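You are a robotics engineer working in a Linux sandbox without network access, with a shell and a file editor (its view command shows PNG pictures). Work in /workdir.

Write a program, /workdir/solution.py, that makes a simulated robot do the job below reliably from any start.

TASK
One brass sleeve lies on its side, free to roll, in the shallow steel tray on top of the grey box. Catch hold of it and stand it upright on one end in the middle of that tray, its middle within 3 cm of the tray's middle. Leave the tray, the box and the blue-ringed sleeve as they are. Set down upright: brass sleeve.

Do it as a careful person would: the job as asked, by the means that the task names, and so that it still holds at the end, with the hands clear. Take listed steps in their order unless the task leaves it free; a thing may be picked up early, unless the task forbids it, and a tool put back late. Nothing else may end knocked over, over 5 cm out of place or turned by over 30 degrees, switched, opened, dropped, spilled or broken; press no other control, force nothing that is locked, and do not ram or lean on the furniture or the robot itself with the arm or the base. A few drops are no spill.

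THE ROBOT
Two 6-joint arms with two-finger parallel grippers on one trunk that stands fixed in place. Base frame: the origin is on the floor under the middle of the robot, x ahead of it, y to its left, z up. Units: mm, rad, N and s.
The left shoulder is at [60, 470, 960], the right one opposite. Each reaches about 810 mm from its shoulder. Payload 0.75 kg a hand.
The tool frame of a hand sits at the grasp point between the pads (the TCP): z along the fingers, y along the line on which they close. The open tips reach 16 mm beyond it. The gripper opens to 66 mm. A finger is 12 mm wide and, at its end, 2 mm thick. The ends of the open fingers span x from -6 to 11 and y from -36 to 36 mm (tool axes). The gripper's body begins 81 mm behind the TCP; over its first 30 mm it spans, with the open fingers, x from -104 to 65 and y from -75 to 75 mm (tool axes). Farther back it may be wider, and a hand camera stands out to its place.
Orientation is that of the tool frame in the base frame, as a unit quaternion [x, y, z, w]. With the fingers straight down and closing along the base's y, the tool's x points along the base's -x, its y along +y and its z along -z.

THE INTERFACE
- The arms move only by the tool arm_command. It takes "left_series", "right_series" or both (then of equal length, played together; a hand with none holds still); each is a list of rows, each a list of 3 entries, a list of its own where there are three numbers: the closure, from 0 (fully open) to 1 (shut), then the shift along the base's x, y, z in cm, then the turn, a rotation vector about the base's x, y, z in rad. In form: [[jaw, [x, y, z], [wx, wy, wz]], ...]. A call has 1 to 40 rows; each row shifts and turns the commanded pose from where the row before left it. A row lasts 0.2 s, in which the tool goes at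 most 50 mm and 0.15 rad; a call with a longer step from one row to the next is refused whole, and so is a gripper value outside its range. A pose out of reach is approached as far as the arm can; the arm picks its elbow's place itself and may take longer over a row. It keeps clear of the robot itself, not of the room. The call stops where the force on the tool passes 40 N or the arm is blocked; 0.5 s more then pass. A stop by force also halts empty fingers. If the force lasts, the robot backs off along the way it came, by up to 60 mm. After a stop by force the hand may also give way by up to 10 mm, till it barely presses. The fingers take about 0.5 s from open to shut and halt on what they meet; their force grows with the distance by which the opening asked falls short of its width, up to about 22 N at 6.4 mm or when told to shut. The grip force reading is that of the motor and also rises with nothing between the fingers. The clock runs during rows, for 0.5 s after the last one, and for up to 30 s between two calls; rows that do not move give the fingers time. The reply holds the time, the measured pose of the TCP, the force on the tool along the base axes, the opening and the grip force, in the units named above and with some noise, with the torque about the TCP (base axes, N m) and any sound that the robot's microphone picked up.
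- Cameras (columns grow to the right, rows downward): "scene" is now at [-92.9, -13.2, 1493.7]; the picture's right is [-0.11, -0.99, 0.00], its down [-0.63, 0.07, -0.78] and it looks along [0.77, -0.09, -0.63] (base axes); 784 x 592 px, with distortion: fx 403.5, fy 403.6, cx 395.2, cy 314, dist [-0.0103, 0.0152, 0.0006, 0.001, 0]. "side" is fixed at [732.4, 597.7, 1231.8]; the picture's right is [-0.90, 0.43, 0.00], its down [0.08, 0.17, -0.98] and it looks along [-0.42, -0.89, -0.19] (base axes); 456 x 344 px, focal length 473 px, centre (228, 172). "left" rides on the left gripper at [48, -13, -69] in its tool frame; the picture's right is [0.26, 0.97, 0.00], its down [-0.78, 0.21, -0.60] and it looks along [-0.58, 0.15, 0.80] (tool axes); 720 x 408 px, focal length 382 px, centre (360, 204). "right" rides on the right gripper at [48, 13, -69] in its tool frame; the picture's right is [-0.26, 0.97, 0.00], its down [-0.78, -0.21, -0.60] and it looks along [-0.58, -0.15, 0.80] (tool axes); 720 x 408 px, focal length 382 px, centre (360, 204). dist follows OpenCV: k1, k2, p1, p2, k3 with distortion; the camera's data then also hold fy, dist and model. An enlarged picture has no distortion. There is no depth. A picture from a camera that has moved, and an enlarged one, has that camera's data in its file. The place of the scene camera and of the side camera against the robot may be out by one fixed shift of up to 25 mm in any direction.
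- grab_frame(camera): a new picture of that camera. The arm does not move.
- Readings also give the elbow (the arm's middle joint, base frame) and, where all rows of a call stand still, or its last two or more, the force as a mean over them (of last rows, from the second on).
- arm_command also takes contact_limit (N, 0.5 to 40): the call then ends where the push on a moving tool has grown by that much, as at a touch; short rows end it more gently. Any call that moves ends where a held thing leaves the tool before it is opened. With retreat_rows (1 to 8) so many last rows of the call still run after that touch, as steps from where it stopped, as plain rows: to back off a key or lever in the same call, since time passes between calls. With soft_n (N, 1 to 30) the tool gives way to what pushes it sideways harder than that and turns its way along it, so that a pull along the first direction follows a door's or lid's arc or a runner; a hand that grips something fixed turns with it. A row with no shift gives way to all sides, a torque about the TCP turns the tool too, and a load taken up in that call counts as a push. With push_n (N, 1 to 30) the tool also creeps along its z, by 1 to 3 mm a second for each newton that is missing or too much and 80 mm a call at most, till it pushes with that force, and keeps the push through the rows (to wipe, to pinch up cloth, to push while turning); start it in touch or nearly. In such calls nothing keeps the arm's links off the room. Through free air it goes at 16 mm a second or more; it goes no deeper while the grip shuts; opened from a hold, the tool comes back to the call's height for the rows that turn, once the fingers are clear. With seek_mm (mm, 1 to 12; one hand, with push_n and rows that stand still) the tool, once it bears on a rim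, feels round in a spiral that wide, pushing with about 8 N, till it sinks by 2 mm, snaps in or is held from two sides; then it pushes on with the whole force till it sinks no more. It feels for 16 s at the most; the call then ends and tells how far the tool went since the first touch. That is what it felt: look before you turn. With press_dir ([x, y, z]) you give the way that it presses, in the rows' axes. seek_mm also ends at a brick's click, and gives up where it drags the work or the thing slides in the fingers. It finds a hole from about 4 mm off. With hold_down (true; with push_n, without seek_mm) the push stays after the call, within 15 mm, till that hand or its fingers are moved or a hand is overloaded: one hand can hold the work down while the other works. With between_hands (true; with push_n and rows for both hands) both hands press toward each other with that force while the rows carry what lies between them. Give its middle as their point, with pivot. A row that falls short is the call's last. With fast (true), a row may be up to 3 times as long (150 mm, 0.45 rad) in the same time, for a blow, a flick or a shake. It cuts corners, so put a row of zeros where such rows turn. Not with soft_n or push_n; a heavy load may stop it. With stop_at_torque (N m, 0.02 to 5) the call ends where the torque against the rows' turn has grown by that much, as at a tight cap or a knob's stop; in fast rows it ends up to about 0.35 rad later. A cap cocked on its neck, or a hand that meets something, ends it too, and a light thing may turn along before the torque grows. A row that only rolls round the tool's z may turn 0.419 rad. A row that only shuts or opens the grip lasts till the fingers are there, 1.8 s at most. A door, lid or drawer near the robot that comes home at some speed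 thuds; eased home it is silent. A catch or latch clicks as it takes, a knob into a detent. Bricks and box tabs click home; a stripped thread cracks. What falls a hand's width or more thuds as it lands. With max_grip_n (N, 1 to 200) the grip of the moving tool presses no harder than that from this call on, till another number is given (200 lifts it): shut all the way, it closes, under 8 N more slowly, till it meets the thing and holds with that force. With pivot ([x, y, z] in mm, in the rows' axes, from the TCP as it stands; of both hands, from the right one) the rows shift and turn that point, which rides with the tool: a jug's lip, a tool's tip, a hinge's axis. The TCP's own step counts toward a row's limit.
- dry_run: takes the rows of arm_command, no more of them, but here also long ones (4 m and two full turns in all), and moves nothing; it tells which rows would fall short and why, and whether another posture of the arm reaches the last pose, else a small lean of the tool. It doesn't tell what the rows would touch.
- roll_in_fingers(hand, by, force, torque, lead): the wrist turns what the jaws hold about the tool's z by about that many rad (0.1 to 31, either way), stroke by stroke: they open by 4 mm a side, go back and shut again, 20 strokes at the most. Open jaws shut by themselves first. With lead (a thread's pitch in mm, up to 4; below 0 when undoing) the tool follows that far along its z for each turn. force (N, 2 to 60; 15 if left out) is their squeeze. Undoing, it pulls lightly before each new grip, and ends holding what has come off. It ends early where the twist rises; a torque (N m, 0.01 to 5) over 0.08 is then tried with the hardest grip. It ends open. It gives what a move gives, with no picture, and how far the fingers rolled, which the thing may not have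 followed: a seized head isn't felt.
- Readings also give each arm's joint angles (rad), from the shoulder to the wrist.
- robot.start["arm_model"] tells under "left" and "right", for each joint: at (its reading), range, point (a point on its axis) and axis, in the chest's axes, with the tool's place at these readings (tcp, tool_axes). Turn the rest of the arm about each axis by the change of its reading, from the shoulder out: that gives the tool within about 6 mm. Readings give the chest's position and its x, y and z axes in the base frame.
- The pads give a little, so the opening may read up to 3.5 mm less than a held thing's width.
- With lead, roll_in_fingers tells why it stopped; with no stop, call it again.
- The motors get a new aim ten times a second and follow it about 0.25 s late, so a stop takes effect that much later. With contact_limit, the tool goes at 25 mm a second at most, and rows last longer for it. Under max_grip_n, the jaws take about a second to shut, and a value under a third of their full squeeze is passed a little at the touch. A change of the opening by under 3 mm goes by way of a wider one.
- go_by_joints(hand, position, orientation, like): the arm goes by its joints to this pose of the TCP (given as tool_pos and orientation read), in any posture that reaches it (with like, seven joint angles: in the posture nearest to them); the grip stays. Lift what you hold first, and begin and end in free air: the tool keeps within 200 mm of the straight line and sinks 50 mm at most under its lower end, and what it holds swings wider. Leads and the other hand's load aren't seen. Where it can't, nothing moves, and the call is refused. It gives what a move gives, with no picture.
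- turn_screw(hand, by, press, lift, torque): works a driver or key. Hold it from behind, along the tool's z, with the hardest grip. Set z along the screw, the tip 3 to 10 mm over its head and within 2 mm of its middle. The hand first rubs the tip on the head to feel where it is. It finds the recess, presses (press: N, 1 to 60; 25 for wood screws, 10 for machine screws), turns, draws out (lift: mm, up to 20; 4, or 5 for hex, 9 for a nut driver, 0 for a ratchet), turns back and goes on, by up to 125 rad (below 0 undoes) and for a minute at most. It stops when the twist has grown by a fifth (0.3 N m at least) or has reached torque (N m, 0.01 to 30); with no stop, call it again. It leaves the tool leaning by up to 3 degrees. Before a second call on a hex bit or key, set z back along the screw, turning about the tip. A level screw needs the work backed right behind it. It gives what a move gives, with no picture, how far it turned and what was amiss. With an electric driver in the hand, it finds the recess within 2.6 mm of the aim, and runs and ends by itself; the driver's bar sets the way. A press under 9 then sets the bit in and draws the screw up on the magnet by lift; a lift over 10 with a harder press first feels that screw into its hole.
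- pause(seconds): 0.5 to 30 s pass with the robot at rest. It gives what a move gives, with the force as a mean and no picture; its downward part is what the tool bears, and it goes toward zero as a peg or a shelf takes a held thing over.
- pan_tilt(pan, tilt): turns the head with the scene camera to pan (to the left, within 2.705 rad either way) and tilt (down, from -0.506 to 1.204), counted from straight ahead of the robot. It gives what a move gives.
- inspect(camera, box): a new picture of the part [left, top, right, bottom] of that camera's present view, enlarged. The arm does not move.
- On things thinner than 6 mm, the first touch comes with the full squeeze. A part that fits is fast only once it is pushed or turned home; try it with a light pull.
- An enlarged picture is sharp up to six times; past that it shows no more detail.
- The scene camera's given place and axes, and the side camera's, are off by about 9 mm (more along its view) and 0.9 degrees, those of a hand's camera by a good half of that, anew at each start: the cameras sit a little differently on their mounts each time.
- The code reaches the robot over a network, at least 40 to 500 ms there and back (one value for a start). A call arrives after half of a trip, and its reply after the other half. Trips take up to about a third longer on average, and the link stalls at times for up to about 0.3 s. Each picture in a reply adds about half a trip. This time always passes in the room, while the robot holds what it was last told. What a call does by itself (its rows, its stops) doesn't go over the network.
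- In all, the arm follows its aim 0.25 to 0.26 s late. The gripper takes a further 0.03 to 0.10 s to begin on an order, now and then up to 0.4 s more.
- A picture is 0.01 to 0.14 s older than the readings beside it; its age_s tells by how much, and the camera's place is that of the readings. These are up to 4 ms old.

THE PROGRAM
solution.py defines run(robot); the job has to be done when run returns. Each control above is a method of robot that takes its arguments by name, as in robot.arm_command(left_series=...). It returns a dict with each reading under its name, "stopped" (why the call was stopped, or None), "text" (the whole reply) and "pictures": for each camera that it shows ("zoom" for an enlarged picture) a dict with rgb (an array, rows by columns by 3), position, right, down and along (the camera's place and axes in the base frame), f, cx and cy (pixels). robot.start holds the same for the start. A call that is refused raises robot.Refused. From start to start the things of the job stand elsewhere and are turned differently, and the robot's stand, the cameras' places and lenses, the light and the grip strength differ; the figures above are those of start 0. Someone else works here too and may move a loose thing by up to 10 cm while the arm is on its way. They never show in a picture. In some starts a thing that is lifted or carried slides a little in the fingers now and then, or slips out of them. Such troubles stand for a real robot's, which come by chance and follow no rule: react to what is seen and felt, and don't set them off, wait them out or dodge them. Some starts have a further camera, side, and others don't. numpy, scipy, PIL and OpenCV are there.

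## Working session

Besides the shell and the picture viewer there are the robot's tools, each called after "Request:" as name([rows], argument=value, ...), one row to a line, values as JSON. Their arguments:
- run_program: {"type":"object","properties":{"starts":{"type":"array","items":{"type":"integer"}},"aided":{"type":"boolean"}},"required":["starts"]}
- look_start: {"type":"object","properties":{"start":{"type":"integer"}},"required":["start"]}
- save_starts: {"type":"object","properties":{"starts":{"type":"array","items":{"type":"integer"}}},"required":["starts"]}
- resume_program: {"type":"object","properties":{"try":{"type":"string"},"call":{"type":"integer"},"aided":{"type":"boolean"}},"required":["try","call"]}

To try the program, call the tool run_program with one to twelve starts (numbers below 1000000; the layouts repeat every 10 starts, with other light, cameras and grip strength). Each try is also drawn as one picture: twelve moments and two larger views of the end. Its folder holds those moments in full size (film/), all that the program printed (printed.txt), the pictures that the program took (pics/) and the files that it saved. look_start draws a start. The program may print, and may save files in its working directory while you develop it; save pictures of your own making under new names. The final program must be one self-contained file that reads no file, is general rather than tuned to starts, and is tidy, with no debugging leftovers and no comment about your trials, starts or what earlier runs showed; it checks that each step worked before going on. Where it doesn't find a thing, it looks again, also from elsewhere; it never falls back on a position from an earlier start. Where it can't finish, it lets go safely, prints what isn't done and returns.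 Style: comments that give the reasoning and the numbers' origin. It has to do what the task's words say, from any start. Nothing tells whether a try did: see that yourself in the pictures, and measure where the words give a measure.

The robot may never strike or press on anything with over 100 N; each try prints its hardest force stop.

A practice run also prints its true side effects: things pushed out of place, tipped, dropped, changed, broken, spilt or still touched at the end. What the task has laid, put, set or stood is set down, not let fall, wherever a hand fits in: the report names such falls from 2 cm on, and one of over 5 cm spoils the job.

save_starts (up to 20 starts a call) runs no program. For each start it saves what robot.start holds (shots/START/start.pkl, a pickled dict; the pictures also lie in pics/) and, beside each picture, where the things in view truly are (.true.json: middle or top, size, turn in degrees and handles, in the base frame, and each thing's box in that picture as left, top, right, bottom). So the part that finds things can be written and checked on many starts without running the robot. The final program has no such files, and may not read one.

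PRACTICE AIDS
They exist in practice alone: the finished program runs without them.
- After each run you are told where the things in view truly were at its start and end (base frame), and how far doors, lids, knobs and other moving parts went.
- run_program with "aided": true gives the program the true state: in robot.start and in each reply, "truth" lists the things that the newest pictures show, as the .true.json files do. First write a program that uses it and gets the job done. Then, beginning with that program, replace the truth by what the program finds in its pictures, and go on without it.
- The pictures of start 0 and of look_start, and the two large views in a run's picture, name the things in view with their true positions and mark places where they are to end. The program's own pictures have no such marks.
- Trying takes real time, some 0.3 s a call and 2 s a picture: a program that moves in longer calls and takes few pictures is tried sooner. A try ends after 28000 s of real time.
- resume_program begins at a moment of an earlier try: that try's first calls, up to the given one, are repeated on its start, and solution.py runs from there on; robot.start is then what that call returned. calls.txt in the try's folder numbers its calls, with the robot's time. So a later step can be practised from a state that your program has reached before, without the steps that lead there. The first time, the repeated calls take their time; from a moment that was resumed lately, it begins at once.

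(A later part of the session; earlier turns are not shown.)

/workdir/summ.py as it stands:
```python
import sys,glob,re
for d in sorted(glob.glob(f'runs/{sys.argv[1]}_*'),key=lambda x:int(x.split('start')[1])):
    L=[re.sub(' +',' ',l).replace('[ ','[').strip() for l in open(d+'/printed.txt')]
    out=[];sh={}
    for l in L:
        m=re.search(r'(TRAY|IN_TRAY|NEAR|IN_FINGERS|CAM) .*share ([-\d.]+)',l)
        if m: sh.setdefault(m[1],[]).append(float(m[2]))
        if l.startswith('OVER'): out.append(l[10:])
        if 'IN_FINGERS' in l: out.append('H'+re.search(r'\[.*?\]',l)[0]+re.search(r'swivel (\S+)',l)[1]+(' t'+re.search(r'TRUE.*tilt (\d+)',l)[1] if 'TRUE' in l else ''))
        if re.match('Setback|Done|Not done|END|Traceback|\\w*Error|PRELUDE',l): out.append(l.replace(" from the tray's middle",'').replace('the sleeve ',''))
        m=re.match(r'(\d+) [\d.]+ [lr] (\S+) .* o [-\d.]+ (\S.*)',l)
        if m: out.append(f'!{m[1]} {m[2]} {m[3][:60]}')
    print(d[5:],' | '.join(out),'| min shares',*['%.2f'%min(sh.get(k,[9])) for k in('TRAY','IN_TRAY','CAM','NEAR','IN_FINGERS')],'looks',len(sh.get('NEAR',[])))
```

Request:
run_program(starts=[9,10,11,12,13,14,15,17,18,19,20,21], aided=true)

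```text
start 9: the program ran to its end; ended at 326 s after 170 calls; force stops 0; side effects: none; picture: runs/011_start9/film.png
truly, at the start (base frame, mm): brass sleeve middle [515.0, 22.0, 1010.0], turned -90.0 degrees; blank tray top [570.0, 22.0, 983.0], turned -90.0 degrees; steel tray middle [570.0, 22.0, 990.0], turned -90.0 degrees; box lid middle [570.0, 22.0, 967.0], turned 0.0 degrees; shipping box middle [570.0, 22.0, 911.0], turned 0.0 degrees
truly, at the end (base frame, mm): brass sleeve middle [565.0, 31.0, 1017.0], turned 39.0 degrees; blank tray top [570.0, 22.0, 983.0], turned -90.0 degrees; steel tray middle [570.0, 22.0, 990.0], turned -90.0 degrees; box lid middle [570.0, 22.0, 967.0], turned 0.0 degrees
truly, parts that move: parts scale tare button slides from 0 (shut) to 2 (open) mm: -0 at the start, -0 to -0 on the way, -0 at the end; slide back button slides from 0 (shut) to 4 (open) mm: -0 at the start, -0 to -0 on the way, -0 at the end; slide out button slides from 0 (shut) to 4 (open) mm: -0 at the start, -0 to -0 on the way, -0 at the end
 1.820 0.773] lead [ -1 -20  32  -4 -10   4] F16 o 65.7 
    @169 TRAY [ 575.1  205.6 1027.2] err [  5.1 183.6  44.2] turn [-0.2  1.1 -0.2] share 0.28 1.1s
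    @170 TRAY [586.5   6.2 969.1] err [ 16.5 -15.8 -13.9] turn [-0.3 -0.2 -0.2] share 0.45 1.3s
    @170 IN_TRAY [ 580.    14.7 1002.5] tilt 0 yaw -56 rel [-6.3  8.4 33.5] relerr [-1.3 -0.6 -0.5] share 0.48 TRUE [-5.  9. 34.] tilt 0 err [ 15.  -16.3 -14.5] 0.9s
Done: the sleeve stands 10 mm from the tray's middle.
END [-5.  9. 34.] tilt 0.0

start 10: the program ran to its end; ended at 64 s after 41 calls; force stops 0; side effects: none; picture: runs/011_start10/film.png
truly, at the start (base frame, mm): brass sleeve middle [515.0, 19.0, 1010.0], turned -90.0 degrees; blank tray top [570.0, 19.0, 983.0], turned -90.0 degrees; steel tray middle [570.0, 19.0, 990.0], turned -90.0 degrees; box lid middle [570.0, 19.0, 967.0], turned 0.0 degrees; shipping box middle [570.0, 19.0, 911.0], turned 0.0 degrees
truly, at the end (base frame, mm): brass sleeve middle [564.0, 19.0, 1017.0], turned 80.0 degrees; blank tray top [570.0, 19.0, 983.0], turned -90.0 degrees; steel tray middle [570.0, 19.0, 990.0], turned -90.0 degrees; box lid middle [570.0, 19.0, 967.0], turned 0.0 degrees
truly, parts that move: parts scale tare button slides from 0 (shut) to 2 (open) mm: -0 at the start, -0 to -0 on the way, -0 at the end; slide back button slides from 0 (shut) to 4 (open) mm: -0 at the start, -0 to -0 on the way, -0 at the end
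6.0 
 38  62.5 l withdraw/park          [ 265.7  289.5 1156.1] miss [-4.3 -0.4 16.1] q [0.689 -0.257 1.522 0.044 1.847 0.675] lead [-4 -6  2 -4  1 -2] F15 o 66.0 
    @41 TRAY [586.5  39.2 956.8] err [ 16.5  20.2 -26.2] turn [ 1.  -0.   0.9] share 0.53 1.2s
    @41 IN_TRAY [580.9  38.5 990.3] tilt 1 yaw 89 rel [-5.7 -0.  33.5] relerr [ 0.3 -0.  -0.5] share 0.54 TRUE [-6.  0. 34.] tilt 0 err [ 16.9  19.5 -26.7] 0.8s
Done: the sleeve stands 6 mm from the tray's middle.
END [-6.  0. 34.] tilt 0.0

start 11: the program ran to its end; ended at 72 s after 44 calls; force stops 0; side effects: none; picture: runs/011_start11/film.png
truly, at the start (base frame, mm): brass sleeve middle [434.0, 0.0, 1010.0], turned -90.0 degrees; blank tray top [489.0, 0.0, 983.0], turned -90.0 degrees; steel tray middle [489.0, 0.0, 990.0], turned -90.0 degrees; box lid middle [489.0, 0.0, 967.0], turned 0.0 degrees; shipping box middle [489.0, 0.0, 911.0], turned 0.0 degrees; parts scale tare button middle [648.0, -165.0, 869.0], slid to -0.0 (shut 0.0, open 2.0)
truly, at the end (base frame, mm): brass sleeve middle [486.0, 2.0, 1017.0], turned 76.0 degrees; blank tray top [489.0, 0.0, 983.0], turned -90.0 degrees; steel tray middle [489.0, 0.0, 990.0], turned -90.0 degrees; box lid middle [489.0, 0.0, 967.0], turned 0.0 degrees; shipping box middle [489.0, 0.0, 911.0], turned 0.0 degrees
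truly, parts that move: parts scale tare button slides from 0 (shut) to 2 (open) mm: -0 at the start, -0 to -0 on the way, -0 at the end; slide back button slides from 0 (shut) to 4 (open) mm: -0 at the start, -0 to -0 on the way, -0 at the end
1  70.2 l withdraw/park          [ 271.2  290.  1156.4] miss [ 1.2  0.  16.4] q [0.714 -0.251 1.515 -0.012 1.836 0.737] lead [  0 -16  27  -4  -9   0] F15 o 66.0 
    @44 TRAY [480.1 -11.9 963.4] err [ -8.9 -11.9 -19.6] turn [-0.1  0.5 -0.3] share 0.58 1.2s
    @44 IN_TRAY [476.2 -10.  996.9] tilt 1 yaw 14 rel [-4.1  1.8 33.5] relerr [-1.1 -0.2 -0.5] share 0.39 TRUE [-3.  2. 34.] tilt 0 err [ -9.8 -12.  -20.1] 1.0s
Done: the sleeve stands 5 mm from the tray's middle.
END [-3.  2. 34.] tilt 0.0

start 12: the program ran to its end; ended at 92 s after 47 calls; force stops 0; side effects: none; picture: runs/011_start12/film.png
truly, at the start (base frame, mm): brass sleeve middle [465.0, 6.0, 1010.0], turned -90.0 degrees; blank tray top [520.0, 6.0, 983.0], turned -90.0 degrees; steel tray middle [520.0, 6.0, 990.0], turned -90.0 degrees; box lid middle [520.0, 6.0, 967.0], turned 0.0 degrees; shipping box middle [520.0, 6.0, 911.0], turned 0.0 degrees
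truly, at the end (base frame, mm): brass sleeve middle [516.0, 3.0, 1017.0], turned 71.0 degrees; blank tray top [520.0, 6.0, 983.0], turned -90.0 degrees; steel tray middle [520.0, 6.0, 990.0], turned -90.0 degrees; box lid middle [520.0, 6.0, 967.0], turned 0.0 degrees
truly, parts that move: parts scale tare button slides from 0 (shut) to 2 (open) mm: -0 at the start, -0 to -0 on the way, -0 at the end; slide back button slides from 0 (shut) to 4 (open) mm: -0 at the start, -0 to -0 on the way, -0 at the end

 44  89.1 l withdraw/park          [ 268.6  292.8 1154.3] miss [-1.4  2.8 14.3] q [0.721 -0.269 1.539 -0.023 1.824 0.684] lead [  4 -19  25  -9  -6   5] F17 o 66.0 
    @47 TRAY [528.9  28.9 977.5] err [ 8.9 22.9 -5.5] turn [ 1.7 -0.5  0.4] share 0.48 1.2s
    @47 IN_TRAY [ 523.5   25.1 1010.9] tilt 2 yaw 75 rel [-5.1 -2.8 33.5] relerr [-1.1  0.2 -0.5] share 0.45 TRUE [-4. -3. 34.] tilt 0 err [ 7.5 22.1 -6.1] 0.9s
Done: the sleeve stands 6 mm from the tray's middle.
END [-4. -3. 34.] tilt 0.0

start 13: the program ran to its end; ended at 83 s after 44 calls; force stops 0; side effects: none; picture: runs/011_start13/film.png
truly, at the start (base frame, mm): brass sleeve middle [465.0, -34.0, 1010.0], turned -90.0 degrees; blank tray top [520.0, -34.0, 983.0], turned -90.0 degrees; steel tray middle [520.0, -34.0, 990.0], turned -90.0 degrees; box lid middle [520.0, -34.0, 967.0], turned 0.0 degrees; shipping box middle [520.0, -34.0, 911.0], turned 0.0 degrees
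truly, at the end (base frame, mm): brass sleeve middle [516.0, -37.0, 1017.0], turned 104.0 degrees; blank tray top [520.0, -34.0, 983.0], turned -90.0 degrees; steel tray middle [520.0, -34.0, 990.0], turned -90.0 degrees; box lid middle [520.0, -34.0, 967.0], turned 0.0 degrees; shipping box middle [520.0, -34.0, 911.0], turned 0.0 degrees
truly, parts that move: parts scale tare button slides from 0 (shut) to 2 (open) mm: -0 at the start, -0 to -0 on the way, -0 at the end; slide back button slides from 0 (shut) to 4 (open) mm: -0 at the start, -0 to -0 on the way, -0 at the end; slide out button slides from 0 (shut) to 4 (open) mm: -0 at the start, -0 to -0 on the way, -0 at the end

 41  80.2 r withdraw/park          [ 268.9 -290.8 1154.2] miss [-1.1 -0.9 14.2] q [0.620 -0.267 1.543 0.127 1.820 0.686] lead [  7 -18  18  -7   0   2] F16 o 65.9 
    @44 TRAY [534.6 -26.4 960.6] err [ 14.6   7.6 -22.4] turn [0.5 0.1 0.2] share 0.42 1.0s
    @44 IN_TRAY [530.1 -29.4 994.1] tilt 1 yaw -81 rel [-4.5 -2.7 33.5] relerr [-0.5  0.3 -0.5] share 0.44 TRUE [-4. -3. 34.] tilt 0 err [ 14.1   7.6 -22.9] 0.8s
Done: the sleeve stands 5 mm from the tray's middle.
END [-4. -3. 34.] tilt 0.0

start 14: the program ran to its end; ended at 78 s after 42 calls; force stops 0; side effects: none; picture: runs/011_start14/film.png
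truly, at the start (base frame, mm): brass sleeve middle [490.0, 0.0, 1010.0], turned -90.0 degrees; blank tray top [545.0, 0.0, 983.0], turned -90.0 degrees; steel tray middle [545.0, 0.0, 990.0], turned -90.0 degrees; box lid middle [545.0, 0.0, 967.0], turned 0.0 degrees; shipping box middle [545.0, 0.0, 911.0], turned 0.0 degrees
truly, at the end (base frame, mm): brass sleeve middle [540.0, -5.0, 1017.0], turned 121.0 degrees; blank tray top [545.0, 0.0, 983.0], turned -90.0 degrees; steel tray middle [545.0, 0.0, 990.0], turned -90.0 degrees; box lid middle [545.0, 0.0, 967.0], turned 0.0 degrees
truly, parts that move: parts scale tare button slides from 0 (shut) to 2 (open) mm: -0 at the start, -0 to -0 on the way, -0 at the end; slide back button slides from 0 (shut) to 4 (open) mm: -0 at the start, -0 to -0 on the way, -0 at the end; slide out button slides from 0 (shut) to 4 (open) mm: -0 at the start, -0 to -0 on the way, -0 at the end; cycle start button slides from 0 (shut) to 4 (open) mm: -0 at the start, -0 to -0 on the way, -0 at the end; ram back button slides from 0 (shut) to 4 (open) mm: -0 at the start, -0 to -0 on the way, -0 at the end

 39  75.8 r withdraw/park          [ 268.7 -293.2 1150.2] miss [-1.3 -3.2 10.2] q [0.764 -0.272 1.559 -0.087 1.812 0.726] lead [  2 -12  14  -2   1   9] F16 o 66.0 
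    @42 TRAY [537.7  -8.  990. ] err [-7.3 -8.   7. ] turn [ 0.4 -0.1 -0.3] share 0.55 1.0s
    @42 IN_TRAY [ 533.2  -13.1 1023.5] tilt 0 yaw 77 rel [-4.4 -4.9 33.5] relerr [ 0.6  0.1 -0.5] share 0.52 TRUE [-5. -5. 34.] tilt 0 err [-6.8 -8.1  6.5] 0.7s
Done: the sleeve stands 7 mm from the tray's middle.
END [-5. -5. 34.] tilt 0.0

start 15: the program ran to its end; ended at 83 s after 45 calls; force stops 0; side effects: none; picture: runs/011_start15/film.png
truly, at the start (base frame, mm): brass sleeve middle [515.0, 33.0, 1010.0], turned -90.0 degrees; blank tray top [570.0, 33.0, 983.0], turned -90.0 degrees; steel tray middle [570.0, 33.0, 990.0], turned -90.0 degrees; box lid middle [570.0, 33.0, 967.0], turned 0.0 degrees; shipping box middle [570.0, 33.0, 911.0], turned 0.0 degrees
truly, at the end (base frame, mm): brass sleeve middle [574.0, 34.0, 1017.0], turned 71.0 degrees; blank tray top [570.0, 33.0, 983.0], turned -90.0 degrees; steel tray middle [570.0, 33.0, 990.0], turned -90.0 degrees; box lid middle [570.0, 33.0, 967.0], turned 0.0 degrees
truly, parts that move: parts scale tare button slides from 0 (shut) to 2 (open) mm: -0 at the start, -0 to -0 on the way, -0 at the end; slide back button slides from 0 (shut) to 4 (open) mm: -0 at the start, -0 to -0 on the way, -0 at the end
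80.1 l withdraw/park          [ 268.4  292.5 1152.8] miss [-1.6  2.5 12.8] q [0.707 -0.291 1.567 -0.002 1.787 0.759] lead [  4 -18  20   0  -6   3] F14 o 66.0 
    @45 TRAY [551.6  24.3 982.1] err [-18.4  -8.7  -0.9] turn [ 0.3 -0.1 -0.6] share 0.54 1.1s
    @45 IN_TRAY [ 555.    25.1 1015.6] tilt 0 yaw 68 rel [ 3.5  1.  33.5] relerr [-0.5  0.  -0.5] share 0.57 TRUE [ 4.  1. 34.] tilt 0 err [-19.   -8.9  -1.4] 0.7s
Done: the sleeve stands 4 mm from the tray's middle.
END [ 4.  1. 34.] tilt 0.0

start 17: the program ran to its end; ended at 73 s after 43 calls; force stops 0; side effects: none; picture: runs/011_start17/film.png
truly, at the start (base frame, mm): brass sleeve middle [415.0, 69.0, 1010.0], turned -90.0 degrees; blank tray top [470.0, 69.0, 983.0], turned -90.0 degrees; steel tray middle [470.0, 69.0, 990.0], turned -90.0 degrees; box lid middle [470.0, 69.0, 967.0], turned 0.0 degrees; shipping box middle [470.0, 69.0, 911.0], turned 0.0 degrees; parts scale tare button middle [629.0, -96.0, 869.0], slid to -0.0 (shut 0.0, open 2.0)
truly, at the end (base frame, mm): brass sleeve middle [468.0, 74.0, 1017.0], turned 79.0 degrees; blank tray top [470.0, 69.0, 983.0], turned -90.0 degrees; steel tray middle [470.0, 69.0, 990.0], turned -90.0 degrees; box lid middle [470.0, 69.0, 967.0], turned 0.0 degrees; shipping box middle [470.0, 69.0, 911.0], turned 0.0 degrees
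truly, parts that move: parts scale tare button slides from 0 (shut) to 2 (open) mm: -0 at the start, -0 to -0 on the way, -0 at the end; slide back button slides from 0 (shut) to 4 (open) mm: -0 at the start, -0 to -0 on the way, -0 at the end; slide out button slides from 0 (shut) to 4 (open) mm: -0 at the start, -0 to -0 on the way, -0 at the end
 40  70.7 l withdraw/park          [ 268.6  289.7 1154.9] miss [-1.4 -0.3 14.9] q [0.787 -0.267 1.539 -0.105 1.819 0.723] lead [  1 -10  14   1  -3   1] F14 o 66.0 
    @43 TRAY [470.4  64.3 962.2] err [  0.4  -4.7 -20.8] turn [0.3 0.2 0. ] share 0.62 1.4s
    @43 IN_TRAY [468.2  69.4 995.7] tilt 0 yaw -59 rel [-2.3  5.3 33.5] relerr [-0.3  0.3 -0.5] share 0.50 TRUE [-2.  5. 34.] tilt 0 err [  0.2  -4.6 -21.3] 0.9s
Done: the sleeve stands 6 mm from the tray's middle.
END [-2.  5. 34.] tilt 0.0

start 18: the program ran to its end; ended at 69 s after 37 calls; force stops 0; side effects: none; picture: runs/011_start18/film.png
truly, at the start (base frame, mm): brass sleeve middle [515.0, 81.0, 1010.0], turned -90.0 degrees; blank tray top [570.0, 81.0, 983.0], turned -90.0 degrees; steel tray middle [570.0, 81.0, 990.0], turned -90.0 degrees; box lid middle [570.0, 81.0, 967.0], turned 0.0 degrees; shipping box middle [570.0, 81.0, 911.0], turned 0.0 degrees
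truly, at the end (base frame, mm): brass sleeve middle [567.0, 80.0, 1017.0], turned 78.0 degrees; blank tray top [570.0, 81.0, 983.0], turned -90.0 degrees; steel tray middle [570.0, 81.0, 990.0], turned -90.0 degrees; box lid middle [570.0, 81.0, 967.0], turned 0.0 degrees; shipping box middle [570.0, 81.0, 911.0], turned 0.0 degrees
truly, parts that move: parts scale tare button slides from 0 (shut) to 2 (open) mm: -0 at the start, -0 to -0 on the way, -0 at the end; slide back button slides from 0 (shut) to 4 (open) mm: -0 at the start, -0 to -0 on the way, -0 at the end; slide out button slides from 0 (shut) to 4 (open) mm: -0 at the start, -0 to -0 on the way, -0 at the end
 
 34  66.8 l withdraw/park          [ 267.9  290.6 1154.2] miss [-2.1  0.6 14.2] q [0.684 -0.255 1.527 0.040 1.840 0.709] lead [  1 -18  24  -2  -8   1] F15 o 66.0 
    @37 TRAY [580.7 115.  985. ] err [10.7 34.   2. ] turn [ 1.  -0.2  0.7] share 0.63 0.9s
    @37 IN_TRAY [ 580.   112.6 1018.4] tilt 1 yaw 76 rel [-0.6 -1.8 33.5] relerr [ 2.4 -0.8 -0.5] share 0.56 TRUE [-3. -1. 34.] tilt 0 err [13.  32.6  1.4] 0.8s
Done: the sleeve stands 2 mm from the tray's middle.
END [-3. -1. 34.] tilt 0.0

start 19: the program ran to its end; ended at 348 s after 187 calls; force stops 0; side effects: none; picture: runs/011_start19/film.png
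truly, at the start (base frame, mm): brass sleeve middle [515.0, 22.0, 1010.0], turned -90.0 degrees; blank tray top [570.0, 22.0, 983.0], turned -90.0 degrees; steel tray middle [570.0, 22.0, 990.0], turned -90.0 degrees; box lid middle [570.0, 22.0, 967.0], turned 0.0 degrees; shipping box middle [570.0, 22.0, 911.0], turned 0.0 degrees
truly, at the end (base frame, mm): brass sleeve middle [515.0, 22.0, 1010.0], turned -90.0 degrees; blank tray top [570.0, 22.0, 983.0], turned -90.0 degrees; steel tray middle [570.0, 22.0, 990.0], turned -90.0 degrees; box lid middle [570.0, 22.0, 967.0], turned 0.0 degrees
truly, parts that move: parts scale tare button slides from 0 (shut) to 2 (open) mm: -0 at the start, -0 to -0 on the way, -0 at the end
.6  7.6] q [0.710 -0.295 1.588 -0.012 1.765 0.764] lead [  5 -12  22  -7  -8   4] F12 o 65.9 
    @187 TRAY [581.5   8.4 973.7] err [ 11.5 -13.6  -9.3] turn [ 0.1  0.3 -0.5] share 0.63 1.2s
    @187 IN_TRAY [ 527.1    8.8 1000.8] tilt 90 yaw -1 rel [-54.5   0.   26.7] relerr [ 0.5  0.  -0.3] share 0.50 TRUE [-55.   0.  27.] tilt 90 err [ 12.1 -13.2  -9.2] 0.9s
Not done: the sleeve does not stand in the tray's middle (the sleeve lies 54 mm from the tray's middle).
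END [-55.   0.  27.] tilt 90.0

start 20: the program ran to its end; ended at 81 s after 41 calls; force stops 0; side effects: none; picture: runs/011_start20/film.png
truly, at the start (base frame, mm): brass sleeve middle [515.0, 19.0, 1010.0], turned -90.0 degrees; blank tray top [570.0, 19.0, 983.0], turned -90.0 degrees; steel tray middle [570.0, 19.0, 990.0], turned -90.0 degrees; box lid middle [570.0, 19.0, 967.0], turned 0.0 degrees; shipping box middle [570.0, 19.0, 911.0], turned 0.0 degrees
truly, at the end (base frame, mm): brass sleeve middle [564.0, 20.0, 1017.0], turned 76.0 degrees; blank tray top [570.0, 19.0, 983.0], turned -90.0 degrees; steel tray middle [570.0, 19.0, 990.0], turned -90.0 degrees; box lid middle [570.0, 19.0, 967.0], turned 0.0 degrees
truly, parts that move: parts scale tare button slides from 0 (shut) to 2 (open) mm: -0 at the start, -0 to -0 on the way, -0 at the end; slide back button slides from 0 (shut) to 4 (open) mm: -0 at the start, -0 to -0 on the way, -0 at the end
8  78.0 l withdraw/park          [ 266.1  288.5 1154.2] miss [-3.9 -1.5 14.2] q [0.688 -0.255 1.527 0.049 1.841 0.723] lead [ -3 -12  12  -3   1  -8] F16 o 66.0 
    @41 TRAY [570.    8.7 958. ] err [  0.  -10.3 -25. ] turn [ 0.4  1.4 -1.2] share 0.56 1.4s
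    @41 IN_TRAY [566.3   9.5 991.6] tilt 1 yaw -15 rel [-4.6  0.9 33.5] relerr [ 1.4 -0.1 -0.5] share 0.61 TRUE [-6.  1. 34.] tilt 0 err [  2.3 -10.5 -25.4] 0.9s
Done: the sleeve stands 5 mm from the tray's middle.
END [-6.  1. 34.] tilt 0.0

start 21: the program ran to its end; ended at 73 s after 48 calls; force stops 0; side effects: none; picture: runs/011_start21/film.png
truly, at the start (base frame, mm): brass sleeve middle [434.0, 0.0, 1010.0], turned -90.0 degrees; blank tray top [489.0, 0.0, 983.0], turned -90.0 degrees; steel tray middle [489.0, 0.0, 990.0], turned -90.0 degrees; box lid middle [489.0, 0.0, 967.0], turned 0.0 degrees; shipping box middle [489.0, 0.0, 911.0], turned 0.0 degrees
truly, at the end (base frame, mm): brass sleeve middle [488.0, 2.0, 1017.0], turned 78.0 degrees; blank tray top [489.0, 0.0, 983.0], turned -90.0 degrees; steel tray middle [489.0, 0.0, 990.0], turned -90.0 degrees; box lid middle [489.0, 0.0, 967.0], turned 0.0 degrees; shipping box middle [489.0, 0.0, 911.0], turned 0.0 degrees
truly, parts that move: parts scale tare button slides from 0 (shut) to 2 (open) mm: -0 at the start, -0 to -0 on the way, -0 at the end
1.3 l withdraw/park          [ 268.6  290.9 1155.4] miss [-1.4  0.9 15.4] q [0.726 -0.258 1.525 -0.023 1.838 0.719] lead [  6 -13  18 -10  -2   6] F15 o 66.0 
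    @48 TRAY [465.9  -5.4 973.9] err [-23.1  -5.4  -9.1] turn [-0.5 -0.6 -0.1] share 0.43 1.3s
    @48 IN_TRAY [ 463.6   -2.7 1007.4] tilt 1 yaw -42 rel [-2.   2.4 33.5] relerr [-1.   0.4 -0.5] share 0.51 TRUE [-1.  2. 34.] tilt 0 err [-24.4  -4.7  -9.6] 1.0s
Done: the sleeve stands 3 mm from the tray's middle.
END [-1.  2. 34.] tilt 0.0
```

```bash
cd /workdir && python summ.py 011
```

```text
011_start9 err [3.5 4.3 -4.8] skew [-0.7 0.5 -1.9] | Setback: is no longer where it was. | err [3.4 4.8 -4.4] skew [-0.5 0.6 -1.9] | Setback: is no longer where it was. | err [3.3 5.9 -5.1] skew [-0.5 0.9 -1.6] | Setback: is no longer where it was. | err [3.2 5. -4.8] skew [-0.5 0.9 -1.7] | Setback: is no longer where it was. | err [3. 4.4 -5.9] skew [-0.5 0.8 -1.8] | Setback: is no longer where it was. | err [3. 4.1 -4.5] skew [-0.6 0.7 -1.8] | Setback: is no longer where it was. | err [3. 4.3 -4.2] skew [-0.6 0.5 -1.9] | Setback: is no longer where it was. | err [3.2 3.8 -3.1] skew [-0.7 0.6 -1.7] | H[8.7 0.2 5.8]50 t89 | H[15.5 0.4 5.6]36 t14 | Done: stands 10 mm. | END [-5. 9. 34.] tilt 0.0 | min shares 0.28 0.48 0.49 0.02 0.45 looks 33
011_start10 err [-3.1 5.1 -11. ] skew [1.9 -1.3 0.9] | H[8.2 0.4 6.7]49 t90 | H[8. 0.4 5.5]63 t14 | H[8.1 0.4 5.5]63 t4 | Done: stands 6 mm. | END [-6. 0. 34.] tilt 0.0 | min shares 0.53 0.51 0.51 0.55 0.49 looks 4
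011_start11 err [1.3 5. -6.8] skew [0.3 1. -1.3] | H[9.1 0.1 6.7]47 t90 | H[9.2 0.1 6.7]48 t2 | Done: stands 5 mm. | END [-3. 2. 34.] tilt 0.0 | min shares 0.40 0.39 0.55 0.56 0.45 looks 4
011_start12 err [-8.1 -7. -2.3] skew [-0.4 1.2 2.2] | H[9.4 0.1 7.2]47 t89 | H[10. 0.2 7.5]49 t2 | Done: stands 6 mm. | END [-4. -3. 34.] tilt 0.0 | min shares 0.45 0.43 0.56 0.56 0.41 looks 4
011_start13 err [1.2 -12.5 -15.1] skew [-6. -3.3 2.1] | H[7.3 -0.1 6.1]49 t90 | H[7.2 -0.1 6.6]49 t1 | Done: stands 5 mm. | END [-4. -3. 34.] tilt 0.0 | min shares 0.42 0.43 0.44 0.55 0.36 looks 5
011_start14 err [1.5 -3.4 -6.6] skew [2.4 3.3 -1. ] | H[7.8 -0.4 6.4]46 t90 | H[9.7 -0.4 7.5]42 t7 | Done: stands 7 mm. | END [-5. -5. 34.] tilt 0.0 | min shares 0.40 0.46 0.49 0.49 0.39 looks 4
011_start15 err [2.9 5. -4.2] skew [2.5 2. -2.9] | H[8.6 0.4 7.1]47 t90 | H[5. 0.2 12.3]44 t6 | Done: stands 4 mm. | END [4. 1. 34.] tilt 0.0 | min shares 0.54 0.57 0.54 0.62 0.50 looks 6
011_start17 err [2.4 2.9 0.4] skew [-3.8 5. 1.8] | H[8.4 0. 6.6]148 t90 | H[8.1 0.4 8.1]46 t4 | Done: stands 6 mm. | END [-2. 5. 34.] tilt 0.0 | min shares 0.46 0.44 0.49 0.54 0.01 looks 6
011_start18 err [-0. 5. -13.5] skew [2.1 -0.9 -1. ] | H[11.6 -0.2 4.9]41 t90 | H[11.7 -0.1 6.1]50 t5 | H[11.7 -0.1 5.8]49 t4 | Done: stands 2 mm. | END [-3. -1. 34.] tilt 0.0 | min shares 0.63 0.48 0.61 0.46 0.31 looks 5
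011_start19 err [4.4 3.6 -3.5] skew [0. 0.4 -2.1] | Setback: is no longer where it was. | err [3.4 4.1 -3.1] skew [0.2 0.8 -2. ] | Setback: is no longer where it was. | err [3.4 1.6 -2.9] skew [-0.3 0.5 -2.2] | Setback: is no longer where it was. | err [3. 3.5 -3.6] skew [0. 0.8 -2. ] | Setback: is no longer where it was. | err [3.2 4.3 -3.2] skew [0.1 0.8 -2. ] | Setback: is no longer where it was. | err [4.4 3. -1.6] skew [-0.2 0.4 -2.2] | Setback: is no longer where it was. | err [3.7 3.5 -3.5] skew [-0.1 0.6 -2.1] | Setback: is no longer where it was. | err [3.7 2.4 -2.6] skew [-0.1 0.5 -2.1] | Setback: is no longer where it was. | Not done: does not stand in the tray's middle (lies 54 mm). | END [-55. 0. 27.] tilt 90.0 | min shares 0.62 0.50 0.50 0.02 9.00 looks 49
011_start20 err [-6.5 0.4 -11.6] skew [1.8 -1.5 -1.7] | H[6.1 0.2 8.5]49 t90 | H[6. 0.2 6.5]67 t18 | H[6.1 0.1 6.5]67 t8 | Done: stands 5 mm. | END [-6. 1. 34.] tilt 0.0 | min shares 0.46 0.55 0.60 0.58 0.53 looks 4
011_start21 err [0.1 4.5 -5.7] skew [-1.1 1.1 0.1] | H[4.1 0.4 9.1]46 t90 | H[4.5 0.3 9.4]48 t1 | Done: stands 3 mm. | END [-1. 2. 34.] tilt 0.0 | min shares 0.43 0.50 0.48 0.57 0.42 looks 5
```

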